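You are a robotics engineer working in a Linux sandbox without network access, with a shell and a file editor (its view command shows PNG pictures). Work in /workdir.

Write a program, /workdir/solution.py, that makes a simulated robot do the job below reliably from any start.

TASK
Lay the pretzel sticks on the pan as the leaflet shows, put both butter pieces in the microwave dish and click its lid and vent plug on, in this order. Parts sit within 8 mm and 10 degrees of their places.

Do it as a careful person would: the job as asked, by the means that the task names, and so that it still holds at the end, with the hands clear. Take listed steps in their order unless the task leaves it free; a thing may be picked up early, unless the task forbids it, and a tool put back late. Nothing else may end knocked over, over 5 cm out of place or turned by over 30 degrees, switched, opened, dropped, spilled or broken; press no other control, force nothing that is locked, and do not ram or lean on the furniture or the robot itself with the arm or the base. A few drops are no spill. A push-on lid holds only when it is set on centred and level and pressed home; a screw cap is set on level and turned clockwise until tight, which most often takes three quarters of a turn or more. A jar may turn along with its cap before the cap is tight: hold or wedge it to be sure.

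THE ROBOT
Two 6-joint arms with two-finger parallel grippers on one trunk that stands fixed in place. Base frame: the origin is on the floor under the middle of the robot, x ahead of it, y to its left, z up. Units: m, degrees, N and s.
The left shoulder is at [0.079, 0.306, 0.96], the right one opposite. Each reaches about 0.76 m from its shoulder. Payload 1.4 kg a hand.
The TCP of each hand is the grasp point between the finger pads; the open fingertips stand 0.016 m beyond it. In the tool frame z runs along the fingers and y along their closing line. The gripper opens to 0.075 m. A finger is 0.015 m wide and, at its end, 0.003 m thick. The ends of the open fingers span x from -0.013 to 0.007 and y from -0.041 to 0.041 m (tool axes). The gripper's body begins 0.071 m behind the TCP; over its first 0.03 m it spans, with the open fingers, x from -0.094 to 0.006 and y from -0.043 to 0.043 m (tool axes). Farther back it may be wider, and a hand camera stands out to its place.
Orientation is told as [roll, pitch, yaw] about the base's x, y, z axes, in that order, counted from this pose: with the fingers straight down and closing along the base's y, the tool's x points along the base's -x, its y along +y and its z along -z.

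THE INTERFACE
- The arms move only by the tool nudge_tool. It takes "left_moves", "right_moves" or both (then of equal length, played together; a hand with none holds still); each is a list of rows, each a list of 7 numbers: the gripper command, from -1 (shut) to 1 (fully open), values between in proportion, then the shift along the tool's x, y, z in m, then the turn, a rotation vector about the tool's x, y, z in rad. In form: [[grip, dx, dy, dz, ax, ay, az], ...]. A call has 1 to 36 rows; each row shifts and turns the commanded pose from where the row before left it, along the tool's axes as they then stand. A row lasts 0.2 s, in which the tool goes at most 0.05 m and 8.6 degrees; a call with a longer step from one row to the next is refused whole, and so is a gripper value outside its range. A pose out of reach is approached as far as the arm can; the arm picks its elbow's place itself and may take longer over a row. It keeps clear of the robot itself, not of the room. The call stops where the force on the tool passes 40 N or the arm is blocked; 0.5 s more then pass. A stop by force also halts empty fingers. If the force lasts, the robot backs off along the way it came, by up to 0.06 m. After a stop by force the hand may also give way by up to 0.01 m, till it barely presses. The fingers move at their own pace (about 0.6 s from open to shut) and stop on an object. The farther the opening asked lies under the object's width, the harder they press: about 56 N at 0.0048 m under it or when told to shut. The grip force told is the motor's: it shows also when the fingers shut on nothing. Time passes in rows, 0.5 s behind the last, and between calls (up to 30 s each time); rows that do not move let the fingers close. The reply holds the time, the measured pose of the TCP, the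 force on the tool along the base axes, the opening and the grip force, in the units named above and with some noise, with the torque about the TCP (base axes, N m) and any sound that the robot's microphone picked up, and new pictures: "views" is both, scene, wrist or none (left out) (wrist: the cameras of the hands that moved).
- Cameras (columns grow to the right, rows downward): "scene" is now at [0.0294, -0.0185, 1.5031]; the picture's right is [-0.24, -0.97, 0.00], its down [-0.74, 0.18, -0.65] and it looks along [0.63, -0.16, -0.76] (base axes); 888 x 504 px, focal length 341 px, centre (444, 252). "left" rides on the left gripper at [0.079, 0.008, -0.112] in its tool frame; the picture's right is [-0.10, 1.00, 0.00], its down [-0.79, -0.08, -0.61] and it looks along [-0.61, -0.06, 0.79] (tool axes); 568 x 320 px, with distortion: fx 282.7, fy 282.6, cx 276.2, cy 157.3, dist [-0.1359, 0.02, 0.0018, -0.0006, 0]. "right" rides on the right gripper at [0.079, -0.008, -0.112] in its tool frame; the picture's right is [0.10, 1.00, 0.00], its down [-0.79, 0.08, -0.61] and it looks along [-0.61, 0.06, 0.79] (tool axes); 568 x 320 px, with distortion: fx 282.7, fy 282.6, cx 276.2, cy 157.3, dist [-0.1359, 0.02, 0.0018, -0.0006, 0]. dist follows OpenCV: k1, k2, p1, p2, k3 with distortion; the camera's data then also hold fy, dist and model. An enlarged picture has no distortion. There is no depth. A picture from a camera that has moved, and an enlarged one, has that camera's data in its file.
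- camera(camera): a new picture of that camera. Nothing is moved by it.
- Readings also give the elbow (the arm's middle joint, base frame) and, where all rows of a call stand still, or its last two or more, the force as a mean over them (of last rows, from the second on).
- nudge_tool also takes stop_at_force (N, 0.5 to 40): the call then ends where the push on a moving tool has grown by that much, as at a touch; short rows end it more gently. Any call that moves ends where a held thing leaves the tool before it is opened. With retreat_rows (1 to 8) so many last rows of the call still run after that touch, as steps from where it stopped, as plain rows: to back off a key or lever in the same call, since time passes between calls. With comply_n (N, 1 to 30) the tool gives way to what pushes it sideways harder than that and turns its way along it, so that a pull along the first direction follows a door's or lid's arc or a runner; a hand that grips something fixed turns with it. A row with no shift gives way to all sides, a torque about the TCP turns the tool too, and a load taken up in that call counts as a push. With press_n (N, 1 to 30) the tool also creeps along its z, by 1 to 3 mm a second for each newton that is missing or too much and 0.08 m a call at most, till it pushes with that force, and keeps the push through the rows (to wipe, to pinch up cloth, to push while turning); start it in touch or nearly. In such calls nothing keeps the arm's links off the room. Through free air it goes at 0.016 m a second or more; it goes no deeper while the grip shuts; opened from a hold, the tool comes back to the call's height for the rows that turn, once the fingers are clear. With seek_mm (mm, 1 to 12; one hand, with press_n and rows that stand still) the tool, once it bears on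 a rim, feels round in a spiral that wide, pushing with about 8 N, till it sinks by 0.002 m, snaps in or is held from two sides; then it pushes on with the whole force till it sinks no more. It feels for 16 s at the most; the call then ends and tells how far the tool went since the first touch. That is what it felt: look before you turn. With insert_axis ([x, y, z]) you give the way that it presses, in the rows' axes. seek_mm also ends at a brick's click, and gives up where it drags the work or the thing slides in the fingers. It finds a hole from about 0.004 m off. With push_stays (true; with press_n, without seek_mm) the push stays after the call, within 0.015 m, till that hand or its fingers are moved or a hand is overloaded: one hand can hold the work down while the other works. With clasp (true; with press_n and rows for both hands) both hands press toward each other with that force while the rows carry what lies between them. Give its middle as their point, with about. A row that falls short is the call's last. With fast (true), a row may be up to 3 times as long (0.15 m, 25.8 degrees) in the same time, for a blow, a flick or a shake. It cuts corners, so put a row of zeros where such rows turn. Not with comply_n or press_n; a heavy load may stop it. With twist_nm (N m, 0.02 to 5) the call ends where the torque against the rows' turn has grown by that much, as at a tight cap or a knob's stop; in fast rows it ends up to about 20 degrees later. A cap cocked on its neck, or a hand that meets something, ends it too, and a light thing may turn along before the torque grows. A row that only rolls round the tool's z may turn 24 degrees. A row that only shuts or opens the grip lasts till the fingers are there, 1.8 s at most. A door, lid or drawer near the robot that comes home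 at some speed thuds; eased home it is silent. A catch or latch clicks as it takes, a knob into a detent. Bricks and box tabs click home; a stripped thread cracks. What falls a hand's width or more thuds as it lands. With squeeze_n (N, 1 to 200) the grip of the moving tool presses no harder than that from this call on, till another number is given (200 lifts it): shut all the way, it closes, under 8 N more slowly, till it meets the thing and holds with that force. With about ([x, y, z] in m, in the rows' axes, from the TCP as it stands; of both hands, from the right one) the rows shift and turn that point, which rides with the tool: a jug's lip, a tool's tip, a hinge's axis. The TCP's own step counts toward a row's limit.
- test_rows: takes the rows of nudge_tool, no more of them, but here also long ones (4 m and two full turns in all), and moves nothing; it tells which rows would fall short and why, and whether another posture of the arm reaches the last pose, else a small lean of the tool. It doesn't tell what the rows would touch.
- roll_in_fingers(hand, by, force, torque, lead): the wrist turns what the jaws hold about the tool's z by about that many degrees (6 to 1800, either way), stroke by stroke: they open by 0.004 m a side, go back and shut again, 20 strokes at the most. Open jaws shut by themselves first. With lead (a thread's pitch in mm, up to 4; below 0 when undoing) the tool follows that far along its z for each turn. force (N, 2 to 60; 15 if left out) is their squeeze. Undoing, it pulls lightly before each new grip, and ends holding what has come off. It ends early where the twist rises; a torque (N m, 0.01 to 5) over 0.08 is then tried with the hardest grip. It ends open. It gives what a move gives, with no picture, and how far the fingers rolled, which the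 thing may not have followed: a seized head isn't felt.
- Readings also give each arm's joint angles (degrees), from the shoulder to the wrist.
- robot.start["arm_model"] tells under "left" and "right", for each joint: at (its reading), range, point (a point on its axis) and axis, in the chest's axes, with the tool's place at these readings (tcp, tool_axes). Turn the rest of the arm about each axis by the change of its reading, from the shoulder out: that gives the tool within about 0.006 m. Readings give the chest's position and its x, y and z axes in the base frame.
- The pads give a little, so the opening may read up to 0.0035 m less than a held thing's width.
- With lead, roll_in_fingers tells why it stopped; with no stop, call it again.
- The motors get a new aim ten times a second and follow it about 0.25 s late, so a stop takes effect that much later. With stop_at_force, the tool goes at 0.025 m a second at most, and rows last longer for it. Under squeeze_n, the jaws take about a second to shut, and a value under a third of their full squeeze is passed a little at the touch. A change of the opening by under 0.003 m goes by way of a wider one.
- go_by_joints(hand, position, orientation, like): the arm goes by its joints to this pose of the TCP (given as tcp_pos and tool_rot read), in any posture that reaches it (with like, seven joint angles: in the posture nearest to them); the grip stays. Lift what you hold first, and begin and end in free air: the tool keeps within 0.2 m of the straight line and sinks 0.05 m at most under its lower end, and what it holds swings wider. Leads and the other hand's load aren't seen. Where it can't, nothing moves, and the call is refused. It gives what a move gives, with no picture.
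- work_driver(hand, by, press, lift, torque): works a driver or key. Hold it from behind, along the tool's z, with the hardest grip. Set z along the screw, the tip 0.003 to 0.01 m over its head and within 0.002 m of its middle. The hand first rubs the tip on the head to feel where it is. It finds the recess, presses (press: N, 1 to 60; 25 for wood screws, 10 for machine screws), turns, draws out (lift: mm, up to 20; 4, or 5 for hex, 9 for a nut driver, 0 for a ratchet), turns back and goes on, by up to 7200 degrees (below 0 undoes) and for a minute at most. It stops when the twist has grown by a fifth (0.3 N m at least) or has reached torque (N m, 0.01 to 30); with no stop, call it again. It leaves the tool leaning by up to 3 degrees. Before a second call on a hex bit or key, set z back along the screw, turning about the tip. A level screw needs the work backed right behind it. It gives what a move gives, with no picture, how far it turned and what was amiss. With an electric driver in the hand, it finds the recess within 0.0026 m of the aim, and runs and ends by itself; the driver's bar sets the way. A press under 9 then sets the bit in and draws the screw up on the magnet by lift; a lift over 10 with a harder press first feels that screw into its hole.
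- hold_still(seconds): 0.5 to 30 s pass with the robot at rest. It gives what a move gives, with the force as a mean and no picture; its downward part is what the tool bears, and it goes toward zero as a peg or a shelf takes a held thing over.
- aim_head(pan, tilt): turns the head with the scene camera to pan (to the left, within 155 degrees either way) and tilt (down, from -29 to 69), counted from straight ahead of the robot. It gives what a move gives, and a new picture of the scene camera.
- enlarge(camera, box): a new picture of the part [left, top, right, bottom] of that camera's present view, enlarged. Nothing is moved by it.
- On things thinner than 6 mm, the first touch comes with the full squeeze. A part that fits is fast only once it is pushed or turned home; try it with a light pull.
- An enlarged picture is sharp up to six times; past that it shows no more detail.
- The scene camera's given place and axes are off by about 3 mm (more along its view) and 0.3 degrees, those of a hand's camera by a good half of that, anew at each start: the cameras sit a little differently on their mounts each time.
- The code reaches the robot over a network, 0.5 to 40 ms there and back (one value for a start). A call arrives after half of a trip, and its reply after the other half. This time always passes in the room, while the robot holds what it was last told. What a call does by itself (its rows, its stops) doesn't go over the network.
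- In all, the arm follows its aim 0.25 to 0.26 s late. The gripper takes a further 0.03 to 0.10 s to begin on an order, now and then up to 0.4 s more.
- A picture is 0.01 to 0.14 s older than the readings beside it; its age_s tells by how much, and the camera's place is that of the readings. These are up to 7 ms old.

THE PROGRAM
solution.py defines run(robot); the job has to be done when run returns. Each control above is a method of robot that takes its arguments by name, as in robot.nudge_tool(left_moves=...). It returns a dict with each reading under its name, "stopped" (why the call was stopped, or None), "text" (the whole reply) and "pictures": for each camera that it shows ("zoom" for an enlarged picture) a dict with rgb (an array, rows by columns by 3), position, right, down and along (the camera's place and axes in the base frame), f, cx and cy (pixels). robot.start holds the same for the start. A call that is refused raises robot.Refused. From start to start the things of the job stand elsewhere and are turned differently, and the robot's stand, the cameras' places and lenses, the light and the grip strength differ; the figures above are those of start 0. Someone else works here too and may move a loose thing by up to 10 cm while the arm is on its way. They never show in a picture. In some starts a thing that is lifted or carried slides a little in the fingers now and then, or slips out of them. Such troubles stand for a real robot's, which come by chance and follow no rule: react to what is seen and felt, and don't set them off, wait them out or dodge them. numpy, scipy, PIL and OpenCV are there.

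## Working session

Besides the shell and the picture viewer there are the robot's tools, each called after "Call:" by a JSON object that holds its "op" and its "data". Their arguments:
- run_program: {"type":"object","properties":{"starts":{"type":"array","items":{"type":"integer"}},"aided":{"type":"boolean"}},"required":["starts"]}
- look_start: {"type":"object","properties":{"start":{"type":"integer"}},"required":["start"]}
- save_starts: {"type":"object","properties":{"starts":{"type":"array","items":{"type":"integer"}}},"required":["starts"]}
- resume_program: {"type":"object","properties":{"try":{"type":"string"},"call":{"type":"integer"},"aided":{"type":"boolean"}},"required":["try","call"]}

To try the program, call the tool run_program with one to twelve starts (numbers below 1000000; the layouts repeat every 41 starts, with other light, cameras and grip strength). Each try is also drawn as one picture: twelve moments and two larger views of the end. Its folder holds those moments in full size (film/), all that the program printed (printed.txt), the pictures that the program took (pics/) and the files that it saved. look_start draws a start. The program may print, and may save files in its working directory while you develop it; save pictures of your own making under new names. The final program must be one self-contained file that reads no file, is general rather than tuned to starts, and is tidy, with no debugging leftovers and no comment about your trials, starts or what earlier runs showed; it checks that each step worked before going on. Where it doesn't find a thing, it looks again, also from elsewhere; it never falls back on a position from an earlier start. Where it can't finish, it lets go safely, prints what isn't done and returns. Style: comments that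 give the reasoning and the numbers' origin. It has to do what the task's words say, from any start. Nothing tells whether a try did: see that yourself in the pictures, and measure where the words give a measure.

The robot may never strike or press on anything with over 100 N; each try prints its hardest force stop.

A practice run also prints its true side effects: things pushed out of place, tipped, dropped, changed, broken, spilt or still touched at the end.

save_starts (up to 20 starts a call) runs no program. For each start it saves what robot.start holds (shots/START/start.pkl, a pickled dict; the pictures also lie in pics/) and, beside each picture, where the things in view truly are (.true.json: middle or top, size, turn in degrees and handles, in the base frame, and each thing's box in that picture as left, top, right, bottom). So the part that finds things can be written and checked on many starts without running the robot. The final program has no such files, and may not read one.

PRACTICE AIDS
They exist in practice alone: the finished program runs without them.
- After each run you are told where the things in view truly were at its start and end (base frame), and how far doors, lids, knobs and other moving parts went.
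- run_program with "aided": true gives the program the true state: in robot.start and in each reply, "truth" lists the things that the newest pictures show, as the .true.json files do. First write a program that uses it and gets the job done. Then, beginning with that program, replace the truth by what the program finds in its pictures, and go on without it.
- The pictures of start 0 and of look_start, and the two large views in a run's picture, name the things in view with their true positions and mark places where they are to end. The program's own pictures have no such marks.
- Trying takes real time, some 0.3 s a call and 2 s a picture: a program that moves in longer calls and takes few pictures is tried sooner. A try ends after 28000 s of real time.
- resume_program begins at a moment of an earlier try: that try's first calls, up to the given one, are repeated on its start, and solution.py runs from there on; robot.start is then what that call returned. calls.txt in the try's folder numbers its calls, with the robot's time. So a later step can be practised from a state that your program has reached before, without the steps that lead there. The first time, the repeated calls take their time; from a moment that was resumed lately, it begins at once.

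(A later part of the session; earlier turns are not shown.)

```bash
cd /workdir; cat src/30_estimate.py
```

```text
# ---------------------------------------------------------------------------------------------
# Pictures, edge fitting and the filter
# ---------------------------------------------------------------------------------------------

def tones(rgb):
    """(log G, log R/G, log G/B).  Shade changes only the first, a colour cast shifts the others."""
    logs = np.log(np.asarray(rgb, np.float32) + 8)      # the 8 keeps grain in dark pixels small
    return np.stack([logs[..., 1], logs[..., 0] - logs[..., 1], logs[..., 1] - logs[..., 2]], -1)


def likeness(rgb, colour, tint):
    """How near the pixels are to a colour (the last two of the tones), 0 to 1.

    An overexposed channel may truly be as bright as the others ask.  That counts the less, the
    more it takes, and less again for pure white, which could be anything.
    """
    levels = np.log(rgb + 8) - np.float32([colour[0], 0, -colour[1]])
    lift = (levels.max(-1, keepdims=True) - levels) * np.clip((rgb - 240) / 10, 0, 1)
    plain, lifted = (np.exp(-0.5 * (np.diff(values) ** 2).sum(-1) / tint ** 2) for values in (levels, levels + lift))
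    return np.maximum(plain, lifted * np.exp(-0.5 * (lift.max(-1) / 0.3) ** 2) * np.clip((255 - rgb.min(-1)) / 30, 0.5, 1))


def given_pose(picture):
    axes = np.c_[picture["right"], picture["down"], picture["along"]]
    return frame(picture["position"], Rotation.from_matrix(axes).as_matrix())


class View:
    """A picture and the camera (the head or an arm, unmoved since) that took it."""

    def __init__(self, picture, camera):
        self.camera, self.given = camera, given_pose(picture)
        self.rgb = cv2.GaussianBlur(np.asarray(picture["rgb"], np.float32), (0, 0), 0.7)
        self.focal = np.array([picture["f"], picture.get("fy", picture["f"])])
        self.middle = np.array([picture["cx"], picture["cy"]]) - 0.5    # arrays count pixel centres
        self.distortion = picture.get("dist", np.zeros(5))
        self.refresh()
        self.free = np.ones(self.rgb.shape[:2], np.float32)
        for corners in camera.blinds():
            hull = cv2.convexHull(self.project(corners).round().astype(np.int32))
            cv2.fillConvexPoly(self.free, hull, 0)
        margin = 1 + 2 * int(self.focal[0] * 0.012)                     # 1.5 mm at the fingertips
        self.free = cv2.erode(self.free, np.ones((margin, margin)))

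    def refresh(self):
        self.pose = self.camera.eye(self.given)
        self.eye = self.pose[:3, 3]

    def project(self, points):
        local = (np.asarray(points) - self.eye) @ self.pose[:3, :3]
        x, y = np.moveaxis(np.clip(local[..., :2] / np.maximum(local[..., 2:], MM), -2, 2), -1, 0)
        k1, k2, p1, p2, k3 = self.distortion
        r2 = x * x + y * y
        gain = 1 + r2 * (k1 + r2 * (k2 + r2 * k3))
        return np.stack([x * gain + 2 * p1 * x * y + p2 * (r2 + 2 * x * x),
                         y * gain + 2 * p2 * x * y + p1 * (r2 + 2 * y * y)], -1) * self.focal + self.middle

    @staticmethod
    def sample(image, pixels):
        """Values at a two-dimensional array of pixels; NaN outside the picture."""
        pixels = pixels.astype(np.float32)
        return cv2.remap(image, pixels[..., 0], pixels[..., 1], cv2.INTER_LINEAR,
                         borderMode=cv2.BORDER_CONSTANT, borderValue=(math.nan,) * 4)

    def slide(self, points, height):
        """The points at that height which show in the same pixels."""
        return self.eye + (points - self.eye) * (height - self.eye[2]) / (points[..., 2:] - self.eye[2])


def match_edges(view, thing, looks, pixels, normals, window):
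    """Search across each model edge for the real one: (offset in pixels, weight, was it in view)."""
    reach = math.ceil(2.5 * window.max()) + 4
    offsets = np.arange(-reach, reach + 0.1, 0.5)
    line = pixels[:, None] + offsets[None, :, None] * normals[:, None]
    along = (normals[:, ::-1] * (1, -1))[:, None]
    profile = sum(view.sample(view.rgb, line + k * along) for k in (-1.5, 0, 1.5)) / 3
    free = np.isfinite(profile[..., 0])
    if not isinstance(thing, Fingers):
        free &= view.sample(view.free, line) > 0.5
    profile = np.nan_to_num(profile)

    def at(values, shift):
        return values[:, 6 + shift:values.shape[1] - 6 + shift]

    # Steps count relative to the local brightness.  Shadows make steps in brightness alone, so
    # steps in colour count double.
    level = (profile[..., 1] * free).sum(1, keepdims=True) / (free.sum(1, keepdims=True) + 1) + 15
    step = (at(profile, -2) - at(profile, 2)) / level[..., None]
    drop = step.mean(2)
    change = np.sqrt(drop ** 2 + 4 * ((step - drop[..., None]) ** 2).sum(2))
    grey = profile.mean(2)
    ridge = (2 * at(grey, 0) - at(grey, -4) - at(grey, 4)) / level
    looks = looks[:, None]
    strength = np.maximum(np.select([looks == BRIGHT, looks == DARK, looks == LINE], [drop, -drop, ridge], change), 0)
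    own, pale = (likeness(profile, np.multiply(thing.colour, share) + view.camera.cast, thing.tint) for share in (1, 0.55))
    glaring = 0.6 * pale * (profile[..., 1] > 160)
    trust = np.where(looks == OUTLINE, np.sqrt(at(np.maximum(own, glaring), -5)) * (1 - 0.7 * at(own, 5)), 1)
    trust = trust * at(free, -5) * at(free, 5) * strength ** 2 / (strength ** 2 + np.where(looks == OUTLINE, 0.08, 0.04) ** 2)

    before, here, after = strength[:, :-2], strength[:, 1:-1], strength[:, 2:]
    peak = (here >= before) & (here > after)
    exact = offsets[7:-7] + np.clip(0.25 * (before - after) / np.minimum(before - 2 * here + after, -1e-9), -0.5, 0.5)
    score = peak * trust[:, 1:-1] * np.exp(-0.5 * (exact / window[:, None]) ** 2)
    best = np.arange(len(pixels)), score.argmax(1)
    centre = len(offsets) // 2
    return exact[best], score[best], free[:, centre - 5] & free[:, centre + 5]


class Fit:
    """A thing's edge model fitted to a view, starting at `start` with the covariance `prior`.

    twist: from the start to the fitted pose; information: what the edges alone tell of it;
    seen: how many edge points were in view; quality: their mean weight, 0 to 1;
    merit: grows with the length of outline matched in the picture, to compare different starts.
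    """

    def __init__(self, view, thing, start, prior, screens=()):
        values, vectors = np.linalg.eigh(prior)
        root = vectors * np.sqrt(np.maximum(values, 0))
        self.twist, self.information, self.pull = np.zeros(6), np.zeros((6, 6)), np.zeros(6)
        self.pose, self.seen, self.quality, self.merit, self.surprise = start, 0, 0.0, 0.0, 0.0
        scale = view.focal[0] / norm(start[:3, 3] - view.eye)
        finest = max(1.0, 1.6 * thing.roughness[0] * MM * scale)
        widest, rounds_left = 22.0, 3
        while rounds_left:
            edges = thing.edges(apply(inv(self.pose), view.eye))
            points = apply(self.pose, edges[:, :3])
            shown = np.ones(len(edges), bool)
            for screen in screens:
                shown &= ~screen.hides(points, view.eye)
            if shown.sum() < 8:
                self.seen, self.quality, self.merit = 0, 0.0, 0.0
                return
            edges, points, rotation = edges[shown], points[shown], self.pose[:3, :3]
            pixels = view.project(points)
            flow = np.stack([view.project(points + 1e-5 * axis) - pixels for axis in np.eye(3)], 2) / 1e-5
            along, outward = (np.einsum("nij,nj->ni", flow, edges[:, k:k + 3] @ rotation.T) for k in (3, 6))
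            normals = unit(along)[:, ::-1] * (1, -1)
            normals *= np.where((normals * outward).sum(1) < 0, -1, 1)[:, None]
            push = np.einsum("ni,nij->nj", normals, flow)
            slope = np.hstack([push, np.cross(points - self.pose[:3, 3], push)])
            # The search begins as wide as the pose is uncertain and narrows round by round.
            window = np.minimum(np.maximum(1.3 * norm(slope @ root, axis=1), 2 * finest), widest)
            offset, weight, in_view = match_edges(view, thing, edges[:, 9], pixels, normals, window)
            self.seen = int(in_view.sum())
            # Shifted along itself, a long thing still matches with its sides; so its ends must match as well.
            mean, facing = weight[in_view].sum() / max(self.seen, 1), (edges[:, 6:8] * in_view[:, None]) ** 2
            self.quality = min(mean, *1.5 * (weight @ facing + 3 * mean) / (facing.sum(0) + 3))
            self.merit = ((weight - thing.chance) * norm(along, axis=1) / norm(edges[:, 3:6], axis=1))[in_view].sum() * MM
            if window.max() > 4 * finest and isinstance(thing, Pan):
                weight = weight * (edges[:, 9] == OUTLINE)      # one ridge looks like the next
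            weighted = slope * (weight / window ** 2)[:, None]
            if thing.softness:      # what a change of its width can explain tells nothing of its pose
                swell = push @ rotation[:, 1] * edges[:, 1] * thing.softness
                share = swell * weight / window ** 2
                weighted -= np.outer(share, share @ slope) / (1 + share @ swell)
            self.information = slope.T @ weighted
            self.pull = weighted.T @ (offset + slope @ self.twist)
            whitened = np.linalg.solve(root.T @ self.information @ root + np.eye(6), root.T @ self.pull)
            self.twist, self.surprise = root @ whitened, norm(whitened)
            self.pose = twisted(start, self.twist)
            rounds_left -= widest <= finest
            widest = max(finest, 0.7 * window.max())

    def evidence(self, prior):
        """Log likelihood of the fit under that covariance, but for a constant."""
        blend = np.eye(6) + self.information @ prior
        return 0.5 * (self.pull @ prior @ np.linalg.solve(blend, self.pull) - np.linalg.slogdet(blend)[1])


NUDGED = spread((3, 3, 0), (0, 0, 2))       # on the table
SLID = spread((5, 0, 4), (0, 6, 0))         # between the pads, in the tool frame


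class World:
    """The things on the table, and a Kalman filter over their poses and the robot's errors."""

    def __init__(self):
        # What to look for, in this order: each find may rest on those before it.
        self.kinds = [Pan, DoughBoard, Dish, ButterBoard, Lid, WholeButter, HalfButter, SaltedStick, RyeStick, Plug]
        self.things, self.fixed, self.corner = [], [], None
        self.lost = []          # things that turned out not to be where they were thought to be
        self.mishaps = []       # poses of the tool at which a grip or a shove came to nothing
        self.slots, self.covariance = {}, np.zeros((0, 0))

    def forget(self, owner):
        if owner in self.slots:
            gone = self.slots.pop(owner)
            self.covariance = np.delete(np.delete(self.covariance, gone, 0), gone, 1)
            self.slots = {key: slot - len(gone) * (slot[0] > gone[0]) for key, slot in self.slots.items()}

    def lose(self, thing):
        self.forget(thing)
        self.things.remove(thing)
        self.lost.append(thing)

    def fasten(self, part):
        """The lid or the plug has clicked home, so it is no longer a thing of its own."""
        merged = (Dish, Butter, Lid) if isinstance(part, Lid) else Plug
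        self.kinds = [kind for kind in self.kinds if not issubclass(kind, merged)]
        for thing in self.all(merged):
            self.lose(thing)
        if isinstance(part, Lid):
            self.kinds.insert(0, ClosedDish)
            self.things.append(ClosedDish(flat(*part.centre[:2], TABLE + ClosedDish.foot, yaw_of(part.pose))))
            self.enter(self.things[-1], spread((3, 3, 0.3), (0.2, 0.2, 2)))
        else:
            self.one(ClosedDish).solids = ClosedDish.solids + [solid.at(Plug.spots[0]) for solid in Plug.solids]

    def enter(self, owner, deviations):
        """Start estimating the owner's errors afresh."""
        self.forget(owner)
        slot = self.slots[owner] = len(self.covariance) + np.arange(len(deviations))
        self.covariance = np.pad(self.covariance, (0, len(deviations)))
        self.covariance[slot, slot] = np.square(deviations)

    def loosen(self, thing, deviations):
        """Allow for the thing having shifted by so much."""
        slot = self.slots[thing]
        self.covariance[slot, slot] += np.square(deviations)

    def fade(self, slot, keep, deviations):
        """Let errors that hold only near one posture decay towards their general spread."""
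        self.covariance[slot] *= keep
        self.covariance[:, slot] *= keep
        self.covariance[slot, slot] += (1 - keep ** 2) * np.square(deviations)

    def all(self, kind):
        return [thing for thing in self.things if isinstance(thing, kind)]

    def one(self, kind):
        if not self.all(kind):
            raise Setback(f"the {kind.name} is not to be seen")
        return self.all(kind)[0]

    def screens(self, thing):
        """What may hide parts of the thing."""
        return [box for other in self.all((Part, Dish, ClosedDish))
                if other is not thing and norm(other.centre - thing.centre) < 0.35 for box in other.boxes()]

    def observe(self, view, thing, least_quality=None):
        """Fit the thing in the view and, if it is there, learn from it.  Tells whether it is."""
        view.refresh()
        place = thing.place
        # How each estimated error shifts the thing relative to the camera.
        effect = np.zeros((6, len(self.covariance)))
        effect[:, self.slots[thing]] = np.eye(6) if thing.holder is None else axes_of(thing.holder.pose)
        if thing.holder is not None:
            effect[:, self.slots[thing.holder]] += thing.holder.effect_on_tool(place[:3, 3])
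        effect[:, self.slots[view.camera]] -= view.camera.effect_on_view(view, place[:3, 3])
        across, deep, angle = np.hypot(thing.roughness, view.camera.roughness)
        ray = unit(place[:3, 3] - view.eye)
        noise = np.diag(spread(across, (angle, angle, angle / 3)) ** 2)
        noise[:3, :3] += np.outer(ray, ray) * (deep * MM) ** 2
        prior = effect @ self.covariance @ effect.T + noise
        # The thing may have been nudged, or have slid in the fingers; the fit tells whether it has.
        slack = NUDGED if thing.holder is None else SLID * isinstance(thing, Part)
        shift = effect[:, self.slots[thing]] * slack
        wider = prior + shift @ shift.T
        fit = Fit(view, thing, place, wider, self.screens(thing))
        if fit.seen < 20 or fit.quality < (least_quality or thing.least_quality) or fit.surprise > 5:
            return False
        if fit.evidence(wider) > fit.evidence(prior) + 2:
            self.loosen(thing, slack)
            prior = wider
        shared = self.covariance @ effect.T
        gain = shared @ inv(np.eye(6) + fit.information @ prior)
        self.covariance -= gain @ fit.information @ shared.T
        self.covariance = (self.covariance + self.covariance.T) / 2
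        change = gain @ fit.pull
        for owner, slot in self.slots.items():
            if isinstance(owner, Thing):
                owner.pose = twisted(owner.pose, change[slot])
            else:
                owner.correct(change[slot])
        view.refresh()
        return True

    def other_poses(self, part, head):
        """Where else the part may be.

        A held one may have swung.  Of a lying one, the head camera can't tell whether it is up on
        something or on the table behind that, and of the plug hardly which way up it is.
        """
        if part.holder:
            return [part.holder.pose @ part.swung(angle) for angle in part.swings if angle]
        supports = [self.fixed[REST]] + [box for other in self.things if other is not part for box in other.boxes()]
        if isinstance(part, Plug):
            sight = head.wide.slide(part.centre, TABLE + np.arange(0.005, 0.08, 0.005)[:, None])
            return [pose for ground in {TABLE, *ground_under(sight, supports)} for pose in part.stances(head.wide, ground)]
        poses = [flat(*head.wide.slide(part.centre, TABLE + part.foot + height), yaw_of(part.pose))
                 for height in np.arange(0, 0.055, 0.007)]
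        return [pose for pose in poses
                if pose[2, 3] - part.foot < ground_under(apply(pose, part.sole), supports).max() + 0.004]

    def reconsider(self, view, part, head):
        """Move the estimate to one of those other poses if it fits the view clearly better."""
        view.refresh()
        rivals = [other for other in self.all(type(part)) if other is not part]
        prior = np.diag(spread((3, 3, 2), (2, 2, 15) if isinstance(part, Plug) else (4, 4, 3)) ** 2)
        if part.holder:
            slack = axes_of(part.holder.pose) * np.hypot(SLID / 2, spread(0.7, 1))
            prior = slack @ slack.T
        fits = [Fit(view, part, start, prior, self.screens(part)) for start in [part.place] + self.other_poses(part, head)]
        best = max((fit for fit in fits if fit is fits[0] or all(rival.off(fit.pose)[0] > 0.02 for rival in rivals)),
                   key=lambda fit: 1.25 * fit.merit + 4 if fit is fits[0] else fit.merit)
        if best is not fits[0] and best.quality > part.least_quality + 0.08 and best.surprise < 4:
            part.pose = inv(part.holder.pose) @ best.pose if part.holder else best.pose
            self.enter(part, np.hypot(SLID / 2, spread(0.7, 1)) if part.holder else spread(3, 3))


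class Head:
    """The scene camera.  From 0.9 m away it only guides the hands' cameras, hence its roughness."""
    roughness = (1.2, 12.0, 1.5)

    def __init__(self, robot, world):
        self.robot, self.error, self.cast = robot, np.zeros(6), np.zeros(2)
        world.enter(self, spread((3.5, 3, 5), 0.3))     # the stated error of its mount

    def correct(self, change):
        self.error += change

    def eye(self, given):
        return twisted(given, self.error)

    def effect_on_view(self, view, point):
        return lever(point - view.eye)

    def blinds(self):
        return []

    def aim(self, pan, tilt):
        self.wide = View(self.robot.aim_head(pan=pan, tilt=tilt)["pictures"]["scene"], self)

    def zoom(self, points):
        """An enlarged view that holds these points."""
        self.wide.refresh()
        pixels = np.clip(self.wide.project(points), 0, np.array(self.wide.rgb.shape[1::-1]) - 1)
        box = [int(value) for value in (*pixels.min(0), *pixels.max(0) + 1)]
        return View(self.robot.enlarge(camera="scene", box=box)["pictures"]["zoom"], self)
```

```bash
cd /workdir; cat src/20_shapes.py
```

```text
# ---------------------------------------------------------------------------------------------
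# The things.  Their sizes are measured on the parts, in enlarged pictures.
# ---------------------------------------------------------------------------------------------

TABLE = 0.725                       # height of the table top
STICK_RADIUS = 0.0115               # a stick's axis lies this far above what it rests on
DOUGH_GIVE = 0.00074                # by how much a stick narrows under a squeeze of 1 N
FLUTE_PITCH = 0.041
PAN_FLOOR = 0.004
BUTTER_HALF = 0.016                 # half the side of the square cross-section
DISH_FLOOR, DISH_RIM = 0.004, 0.046
DIVIDER = 0.030                     # from the dish's middle, along its x axis
LID_TOP, LID_PLATE = 0.010, 0.003   # the plate's top face over the lid's foot; its thickness
KNOB_RADIUS, KNOB_TOP = 0.016, 0.015
HEAD_RADIUS, HEAD_HALF = 0.011, 0.0065
STEM_RADIUS, STEM_LENGTH = 0.005, 0.010

# How an edge shows: where the thing's own colour ends, as any step, as a step down or up in
# brightness going outward, or as a thin bright line.
OUTLINE, CREASE, BRIGHT, DARK, LINE = range(5)


def edge_rows(points, along, outward, look):
    """Edge points as rows: place (3), direction (3), outward direction (3), look."""
    columns = [np.broadcast_to(part, np.shape(points)) for part in (points, along, outward)]
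    return np.hstack(columns + [np.full((len(points), 1), look)])


def straight(a, b, outward, look, step=0.004):
    a, b = np.array(a, float), np.array(b, float)
    count = max(2, int(norm(b - a) / step))
    return edge_rows(a + np.outer((np.arange(count) + 0.5) / count, b - a), unit(b - a), outward, look)


def rectangle(half_x, half_y, z, corner, look, step=0.005):
    """A level rectangle without its corners, which are rounded."""
    x, y = half_x - corner, half_y - corner
    return np.vstack([side for s in (-1, 1) for side in (
        straight((-x, s * half_y, z), (x, s * half_y, z), (0, s, 0), look, step),
        straight((s * half_x, -y, z), (s * half_x, y, z), (s, 0, 0), look, step * 0.6))])


def circle(radius, z, look, count=40):
    angles = np.arange(count) * 2 * math.pi / count
    outward = np.c_[np.cos(angles), np.sin(angles), np.zeros(count)]
    return edge_rows(radius * outward + z * UP, np.cross(UP, outward), outward, look)


def box_edges(box, eye, step=0.004, creases=True):
    """An edge is outline if one of its two faces is turned to the eye, a crease if both are."""
    eye, axes, rows = box.local(eye), np.eye(3), []
    for i, j, k in ((0, 1, 2), (1, 2, 0), (2, 0, 1)):
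        for a, b in itertools.product((-1, 1), repeat=2):
            facing = int(a * eye[i] > box.half[i]) + int(b * eye[j] > box.half[j])
            if facing == 1 or (facing == 2 and creases):
                outward = a * axes[i] + b * axes[j]
                middle, reach = box.pose[:3, 3] + outward * box.half, 0.92 * axes[k] * box.half
                rows.append(straight(middle - reach, middle + reach, outward,
                                     OUTLINE if facing == 1 else CREASE, step))
    return np.vstack(rows)


def cylinder_edges(radius, low, high, chamfer, eye):
    """Outline of a chamfered cylinder about z: in each direction across the view, its farthest point."""
    view = unit(eye - (low + high) / 2 * UP)
    across = unit(np.cross(view, UP + 1e-6))
    angles = (np.arange(48) + 0.5) * math.pi / 24
    outward = np.outer(np.cos(angles), across) + np.outer(np.sin(angles), np.cross(view, across))
    outward += view * radius / norm(eye)            # the rays that graze it fan out from the eye
    end = np.abs(outward[:, 2]) > norm(outward[:, :2], axis=1)
    z = np.where(outward[:, 2] > 0, high - chamfer * ~end, low + chamfer * ~end)
    points = unit(outward * (1, 1, 0)) * (radius - chamfer * end)[:, None] + np.outer(z, UP)
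    sides = [straight(s * radius * across + (low + chamfer) * UP, s * radius * across + (high - chamfer) * UP,
                      s * across, CREASE, 0.0018) for s in (-1, 1)]
    return np.vstack([edge_rows(points, np.cross(view, outward), outward, CREASE)] + sides)


def walls(half_x, half_y, thickness, height):
    return [wall for s in (-1, 1) for wall in (
        Box.between((-half_x, s * half_y, 0), (half_x, s * (half_y - thickness), height)),
        Box.between((s * half_x, -half_y, 0), (s * (half_x - thickness), half_y, height)))]


class Thing:
    """A thing with its estimated pose; x runs along its long side.

    colour: (log R/G, log G/B) with the pan's grey as zero; tint: how far that varies over it.
    face: its top as a rounded rectangle: half length, half width, corner radius, z.
    foot: how far its origin lies above what it rests on.
    period: the turn about z after which it looks and serves the same.
    roughness: how far a fitted pose may be off because the edge model is not exact, in
    mm across the view, mm along the view and degrees.  softness: by what share its width may be off.
    least_quality: of a fit that shows it to be there.  chance: how well its edges match where it isn't.
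    """
    name, count, solids = "", 1, ()
    colour, tint = (0.0, 0.0), 0.06
    foot, period = 0.0, math.pi
    roughness, softness, least_quality, chance = (0.15, 0.3, 0.12), 0.0, 0.3, 0.1

    def __init__(self, pose):
        self.pose = pose            # in the base frame, or in the tool frame while held
        self.holder = None
        self.carrier = None         # the dish, for butter that has been seen in its place there

    @property
    def place(self):
        return self.pose if self.holder is None else self.holder.pose @ self.pose

    @property
    def centre(self):
        return self.place[:3, 3]

    def boxes(self):
        place = self.place
        return [solid.at(place) for solid in self.solids]

    def edges(self, eye):
        return box_edges(self.solids[0], eye)

    def off(self, pose):
        """How far it is from that pose: (distance, angle)."""
        local = inv(pose) @ self.place
        yaw = (yaw_of(local) + self.period / 2) % self.period - self.period / 2
        return norm(local[:3, 3]), math.hypot(yaw, tilt_of(local))

    def covers(self, find, view):
        """Whether the middle of the find shows within its top."""
        point = view.slide(find.centre + find.face[3] * UP, self.centre[2] + self.face[3])
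        return np.all(np.abs(apply(inv(self.place), point)[:2]) < self.face[:2])

    def shows_as(self, find, view):
        """Whether its ends show where those of the find do, within the head camera's error."""
        reach = self.face[0] - self.face[2]
        own, other = (view.slide(apply(thing.pose, [(-reach, 0, self.face[3]), (reach, 0, self.face[3])]), TABLE)
                      for thing in (self, find))
        return min(norm(own - ends, axis=1).mean() for ends in (other, other[::-1])) < 0.007


class Pan(Thing):
    name, tint, face = "pan", 0.09, (0.154, 0.093, 0.016, 0.0174)
    ridges = (np.arange(8) - 3.5) * FLUTE_PITCH
    flutes = [flat(x + FLUTE_PITCH / 2, 0, PAN_FLOOR + STICK_RADIUS, math.pi / 2) for x in ridges[:-1]]
    solids = ([Box.between((-0.15, -0.088, 0), (0.15, 0.088, PAN_FLOOR))] + walls(0.1525, 0.091, 0.006, 0.018)
              + [Box.between((x - 0.0025, -0.085, 0), (x + 0.0025, 0.085, 0.013)) for x in ridges])
    lines = np.vstack([rectangle(0.1542, 0.0928, 0.0174, 0.02, OUTLINE, 0.006)] + [
        straight((x + s * 0.0022, -0.07, 0.0132), (x + s * 0.0022, 0.07, 0.0132), (s, 0, 0), BRIGHT, 0.012)
        for x in ridges[1:-1] for s in (-1, 1)])

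    def edges(self, eye):
        return self.lines


class Dish(Thing):
    name, colour, tint = "dish", (0.09, 0.13), 0.09
    face, roughness, least_quality = (0.1023, 0.0353, 0.007, DISH_RIM), (0.25, 0.6, 0.25), 0.7
    solids = [Box.between((-0.103, -0.036, 0), (0.103, 0.036, DISH_FLOOR))] + walls(0.103, 0.036, 0.002, DISH_RIM)
    rim = rectangle(0.1023, 0.0353, DISH_RIM - 0.0004, 0.008, LINE, 0.004)

    def edges(self, eye):
        foot = rectangle(0.1025, 0.0355, 0.001, 0.008, OUTLINE)
        foot = foot[((eye - foot[:, :3]) * foot[:, 6:9]).sum(1) > 0]
        return np.vstack([self.rim, foot])


class DoughBoard(Thing):
    name, colour, tint = "dough board", (0.11, 0.17), 0.13
    face, roughness = (0.1675, 0.09, 0.003, 0.014), (0.6, 1.5, 0.4)
    solids = [Box.between((-0.1675, -0.09, 0), (0.1675, 0.09, 0.014))]

    def edges(self, eye):
        return rectangle(0.167, 0.0895, 0.0135, 0.008, BRIGHT, 0.007)


class ButterBoard(Thing):
    name, colour = "butter board", (0.02, 0.03)
    face, roughness = (0.1175, 0.029, 0.001, 0.006), (0.4, 1.0, 0.4)
    solids = [Box.between((-0.1175, -0.029, 0), (0.1175, 0.029, 0.006))]

    def edges(self, eye):
        return box_edges(self.solids[0], eye, 0.005, creases=False)


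class Part(Thing):
    """A thing to be picked up.

    spots: where the leaflets show it, as poses on the pan, dish or lid.
    sole: points on its underside.  width: between the fingers.  weight: N.
    squeeze: the limit on the fingers' force, N.
    grip_zone: the fingers' lowest corner goes down to the first z; the part ends at the second.
    pitches: of the hand; pitching it outward adds reach, until the camera meets the table at 40 degrees.
    offsets: how far from the middle, along x, it may be gripped.
    aspects: turns of the part after which it can be gripped alike, though it doesn't serve alike.
    leans: by what angles about x the fingers may be off square to it as they take it or let go.
    swings: by what angles it may pivot between the pads.
    sink: how far under its place it is aimed, so that the hand feels whether it gets down.
    nudges: by how many mm the aim is shifted, try by try, if it doesn't; x is away from the dish's middle.
    catch: the force that it takes to click it home, N.
    """
    pitches, offsets, aspects = np.arange(-30, 41, 5) * DEG, (0.0,), ((0, 0, 0),)
    leans, swings, weight, sink = (0.0,), (0.0,), 0.0, 0.0
    nudges = ((0, 0), (2, 0), (0, 2), (0, -2), (-2, 0))

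    def grip(self, failures):
        """The opening to ask for and the limit on force, after so many grips that didn't hold."""
        return 0.0, self.squeeze

    @property
    def lightly_held(self):
        """Whether its weight or the ground can pivot it between the pads."""
        return self.squeeze < 10

    @property
    def shown_width(self):
        """Between the fingers, dough and butter get narrower all along."""
        return min(self.width, self.holder.gap + 0.0002) if self.holder else self.width

    @property
    def pivot(self):
        """Where on its x axis the pads hold it."""
        return apply(inv(self.pose), PAD)[0]

    def swung(self, angle):
        """Its pose in the tool frame after pivoting by that angle."""
        point = frame(apply(self.pose, (self.pivot, 0, sum(self.grip_zone) / 2)))
        return point @ frame(rotation=turn((0, angle, 0))) @ inv(point) @ self.pose

    @property
    def hang(self):
        """How far its end may sink if it pivots: little if it is balanced, else nearly by its length."""
        angle = min(max(self.swings), np.interp(abs(self.pivot), (0.004, 0.015), (20 * DEG, 60 * DEG)))
        return (self.face[0] + abs(self.pivot)) * math.sin(angle)


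def sole(half_x, half_y, z):
    return Box(frame((0, 0, z)), (half_x, half_y, 0)).grid(0.002)


class Stick(Part):
    """A rope of dough, 27 mm wide and 23 mm high, with a shallow spiral groove."""
    face, foot = (0.0725, 0.0135, 0.013, 0.0), STICK_RADIUS
    roughness, softness, least_quality = (0.7, 4.0, 2.0), 0.1, 0.19
    solids, sole = [Box(frame(), (0.060, 0, 0), 0.0125)], sole(0.062, 0.002, -STICK_RADIUS)
    # The dough springs back from 7 N, at which it is 21 mm wide, and dents under more.  The fingers
    # may pass their limit on force at the touch, so their way is limited as well.
    width, squeeze, pinch, weight, grip_zone = 0.0265, 2.0, 0.020, 0.5, (-0.007, 0.007)
    offsets, leans, swings = np.arange(-3, 4) * 0.015, np.arange(-3, 4) * 8 * DEG, np.arange(-7, 8) * 12 * DEG

    def grip(self, failures):
        return self.pinch - min(failures, 2) * MM, self.squeeze + min(failures, 2) * 0.5

    def edges(self, eye):
        # Scaled by its semi-axes, it is a capsule of radius 1.
        scale = np.array([0.0135, self.shown_width / 2, 0.0112])
        eye = eye / scale
        across = unit(np.cross(eye, (1, 0, 0)))
        angles, rows = np.linspace(-1.3, 1.3, 11), []
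        for s in (-1, 1):
            end = np.array([s * 0.059, 0, 0]) / scale
            rows.append(straight(s * across - end, s * across + end, s * across, OUTLINE, 0.32))
            view = unit(eye - end)
            outward = np.outer(np.cos(angles), s * np.cross(across, view)) + np.outer(np.sin(angles), across)
            rows.append(edge_rows(end + outward, np.cross(view, outward), outward, OUTLINE))
        return np.vstack(rows) * np.r_[np.tile(scale, 3), 1]

    def off(self, pose):
        local = inv(pose) @ self.place
        return norm(local[:3, 3]), math.acos(min(1, abs(local[0, 0])))


class SaltedStick(Stick):
    name, count, colour, spots = "salted stick", 4, (0.09, 0.19), Pan.flutes[0::2]


class RyeStick(Stick):
    name, count, colour, spots = "rye stick", 3, (0.19, 0.29), Pan.flutes[1::2]


class Butter(Part):
    colour, tint = (0.09, 0.38), 0.08
    foot, roughness, softness, least_quality = BUTTER_HALF, (0.45, 1.2, 0.6), 0.04, 0.25
    # It dents at 16 N; a limit under 8 N also makes the fingers meet it slowly.
    width, squeeze, grip_zone = 2 * BUTTER_HALF, 7.8, (-0.002, BUTTER_HALF)
    leans, swings, sink = np.arange(-2, 3) * 3 * DEG, np.arange(-3, 4) * 10 * DEG, 0.002

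    @property
    def place(self):
        return self.carrier.pose @ self.spots[0] if self.carrier else super().place

    def shows_as(self, find, view):
        return self.carrier.covers(find, view) if self.carrier else super().shows_as(find, view)

    def edges(self, eye):
        return box_edges(Box(frame(), (self.face[0], self.shown_width / 2, BUTTER_HALF)), eye)


class WholeButter(Butter):
    name, weight, face = "whole butter stick", 1.1, (0.06, BUTTER_HALF, 0.001, BUTTER_HALF)
    solids, sole = [Box(frame(), (0.06, BUTTER_HALF, BUTTER_HALF))], sole(0.059, 0.015, -BUTTER_HALF)
    offsets = np.arange(-2, 3) * 0.015
    spots = [flat(-0.036, 0, DISH_FLOOR + BUTTER_HALF)]


class HalfButter(Butter):
    name, weight, face = "half butter stick", 0.55, (0.03, BUTTER_HALF, 0.001, BUTTER_HALF)
    solids, sole = [Box(frame(), (0.03, BUTTER_HALF, BUTTER_HALF))], sole(0.029, 0.015, -BUTTER_HALF)
    offsets = np.arange(-1, 2) * 0.015
    spots = [flat(0.066, 0, DISH_FLOOR + BUTTER_HALF)]


class Lid(Part):
    """The origin is the middle of the plate's top face, under the knob."""
    name, colour, tint = "lid", (-0.6, -0.36), 0.25
    face, foot, sole = (0.106, 0.039, 0.001, 0.0), LID_TOP, sole(0.106, 0.039, -LID_TOP)
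    plate = Box.between((-0.106, -0.039, -LID_PLATE), (0.106, 0.039, 0))
    solids = [plate, Box.between((-0.098, -0.031, -LID_TOP), (0.098, 0.031, 0)),
              Box.between((-0.0125, -0.0125, 0), (0.0125, 0.0125, KNOB_TOP))]
    width, squeeze, weight, catch, grip_zone = 2 * KNOB_RADIUS, 40, 0.5, 24, (0.0025, KNOB_TOP)
    aspects = np.outer(np.arange(12) * 15 * DEG, UP)    # the knob is round
    pitches, offsets = np.r_[Part.pitches, 43 * DEG], (0.0, -0.005)     # it lies farthest of all
    nudges = ((0, 0), (2.5, 0), (-2.5, 0), (0, 2), (0, -2))             # it hides the dish's ends from the camera
    spots = [flat(0, 0, DISH_RIM + LID_PLATE)]

    def edges(self, eye):
        return np.vstack([box_edges(Lid.plate, eye, creases=False), circle(0.0055, KNOB_TOP, DARK, 24)])


class ClosedDish(Thing):
    """The dish once its lid has clicked on: the two move as one, and it is the lid that shows."""
    name, colour, tint, face, edges, foot = "closed dish", Lid.colour, Lid.tint, Lid.face, Lid.edges, DISH_RIM + LID_PLATE
    solids = Lid.solids + [Box.between((-0.103, -0.036, -foot), (0.103, 0.036, 0))]


class Plug(Part):
    """The origin is the middle of the head; the stem points along -z."""
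    name, colour, tint = "vent plug", (0.02, 0.05), 0.07
    face, foot, period = (0.012, 0.012, 0.012, 0.001), HEAD_HALF + STEM_LENGTH, 15 * DEG
    roughness, least_quality, chance = (0.15, 8.0, 2.0), 0.5, 0.42
    solids = [Box(frame(), (0.004, 0.004, 0), HEAD_HALF),
              Box(frame((0, 0, -HEAD_HALF - STEM_LENGTH / 2)), (0, 0, 0), STEM_RADIUS)]
    sole = sole(0.002, 0.002, -foot)
    width, squeeze, catch, grip_zone = 2 * HEAD_RADIUS, 30, 6, (-0.0045, HEAD_HALF)
    nudges = ((0, 0), (0, 1.8), (0, -1.8), (1.8, 0), (-1.8, 0), (0, 3.6), (0, -3.6))     # depth in the picture is least sure
    # One that has fallen over is stood up by pitching the hand between taking and leaving it.
    pitches, aspects = np.arange(-45, 66, 5) * DEG, ((0, 0, 0), (math.pi, 0, 0))
    swings = np.arange(-8, 10) * 20 * DEG
    spots = [flat(0, 0, KNOB_TOP + HEAD_HALF + 0.0015)]

    def edges(self, eye):
        """Its white sides take on the colour of what is near, so any step counts as an edge."""
        def hidden(rows, radius, low, high):
            points = rows[:, None, :3] + np.arange(0.001, 0.03, 0.001)[:, None] * unit(eye - rows[:, :3])[:, None]
            return ((norm(points[..., :2], axis=2) < radius + 0.0005) & (points[..., 2] > low) & (points[..., 2] < high)).any(1)

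        head, stem = (HEAD_RADIUS, -HEAD_HALF, HEAD_HALF), (STEM_RADIUS, -self.foot, -HEAD_HALF)
        rim = circle(HEAD_RADIUS - 0.0006, math.copysign(HEAD_HALF - 0.0006, eye[2]), CREASE)
        upper = np.vstack([cylinder_edges(*head, 0.0012, eye), rim[rim[:, 6:9] @ unit(eye) > 0.3]])
        lower = cylinder_edges(*stem, 0.0012, eye)
        return np.vstack([upper[~hidden(upper, *stem)], lower[~hidden(lower, *head)]])

    def off(self, pose):
        local = inv(pose) @ self.place
        return norm(local[:3, 3]), tilt_of(local)

    def stances(self, view, ground):
        """The poses in which it could show where it does: on its stem, on its head, on both, or on its side."""
        return [flat(*view.slide(self.centre, ground + height), yaw) @ frame(rotation=turn((0, tilt * DEG, 0)))
                for tilt, height, turns in ((0, self.foot, 1), (180, HEAD_HALF, 1), (64, 0.0125, 8), (90, HEAD_RADIUS, 8))
                for yaw in np.arange(turns) * 2 * math.pi / turns]


# A finger is a wedge.  From the tip back, in the tool frame: z, x of its slanted edge, thickness.
# Its straight edge, on the camera's side, runs at FINGER_BACK.
FINGER = np.array([(16, -7, 4.0), (10, -11.5, 5.2), (2, -17.5, 6.5), (-8, -24, 8.4), (-18, -30, 11.8),
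                   (-30, -37, 17.0), (-45, -55, 22.5), (-60, -88, 25.0)]) * MM
FINGER_BACK = 0.005
TIP = FINGER[0, 0]
PAD = (-0.003, 0, 0.009)            # the middle of the part of a pad that does the holding


class Fingers(Thing):
    """The fingers as their own camera sees them; that tells how the camera sits on its mount."""
    roughness = (0.15, 0.5, 1.0)

    def edges(self, eye):
        rows = []
        for s in (-1, 1):
            face = s * self.holder.gap / 2
            inner = [(FINGER_BACK - MM, face, TIP)] + [(x, face, z) for z, x, _ in FINGER[:5]]
            outer = [(FINGER_BACK, face + s * thickness, z) for z, _, thickness in FINGER[:5]]
            for line, outward in ((inner, (-1, -s, 1)), (outer, (0, s, 0))):
                rows += [straight(a, b, outward, DARK, 0.0015) for a, b in zip(line, line[1:])]
        return np.vstack(rows)


TOP, REST, SHELF = range(3)         # where these stand in the list of furniture


def furniture(corner):
    """The fixed obstacles, placed from the table's front left corner; the tall ones are a little oversize."""
    spans = [((0.0, 0.0, 0.6), (0.8, -2.0, TABLE)),             # the table
             ((0.035, -0.620, TABLE), (0.081, -0.666, 0.738)),  # the plug's rest, which is fixed to it
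             ((0.332, -0.337, 1.018), (0.9, -2.0, 1.12)),       # the shelf that overhangs it
             ((0.040, -0.980, TABLE), (0.31, -1.6, 0.775)),     # the rack to the right, with its slats
             ((0.205, -0.980, TABLE), (0.29, -1.6, 0.860)),     # its gabled boards: shoulders
             ((0.205, -1.020, TABLE), (0.29, -1.6, 0.950))]     # and peaks
    return [Box.between(low, high).at(flat(*corner, 0)) for low, high in spans]


def ground_under(points, supports):
    """Height of the topmost solid at each point's x and y."""
    heights, middle = np.full(len(points), TABLE), points.mean(0)
    for box in supports:
        if box.distance(middle) < 0.13:
            inside = box.distance(np.c_[points[:, :2], np.full(len(points), box.pose[2, 3])]) <= 0
            heights[inside] = np.maximum(heights[inside], box.top)
    return heights


def resting(kind, x, y, yaw, supports):
    """The pose in which a part comes to rest there: its sole on the lowest plane that clears the ground."""
    ground = ground_under(apply(flat(x, y, TABLE, yaw), kind.sole), supports)
    height, rise_x, rise_y = ground.max(), 0, 0
    if np.ptp(ground) > 0 and kind is not Plug:
        corners = np.array([(1, *corner, level) for level in np.unique(ground)
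                            for corner in cv2.convexHull(np.float32(kind.sole[ground == level, :2]))[:, 0]])
        sideways = 0 if issubclass(kind, Stick) else 0.7
        height, rise_x, rise_y = linprog([1, 0, 0], A_ub=-corners[:, :3], b_ub=-corners[:, 3],
                                         bounds=[(0, 2), (-0.7, 0.7), (-sideways, sideways)]).x
    return flat(x, y, height + kind.foot, yaw) @ frame(rotation=turn(np.arctan((rise_y, -rise_x, 0))))
```

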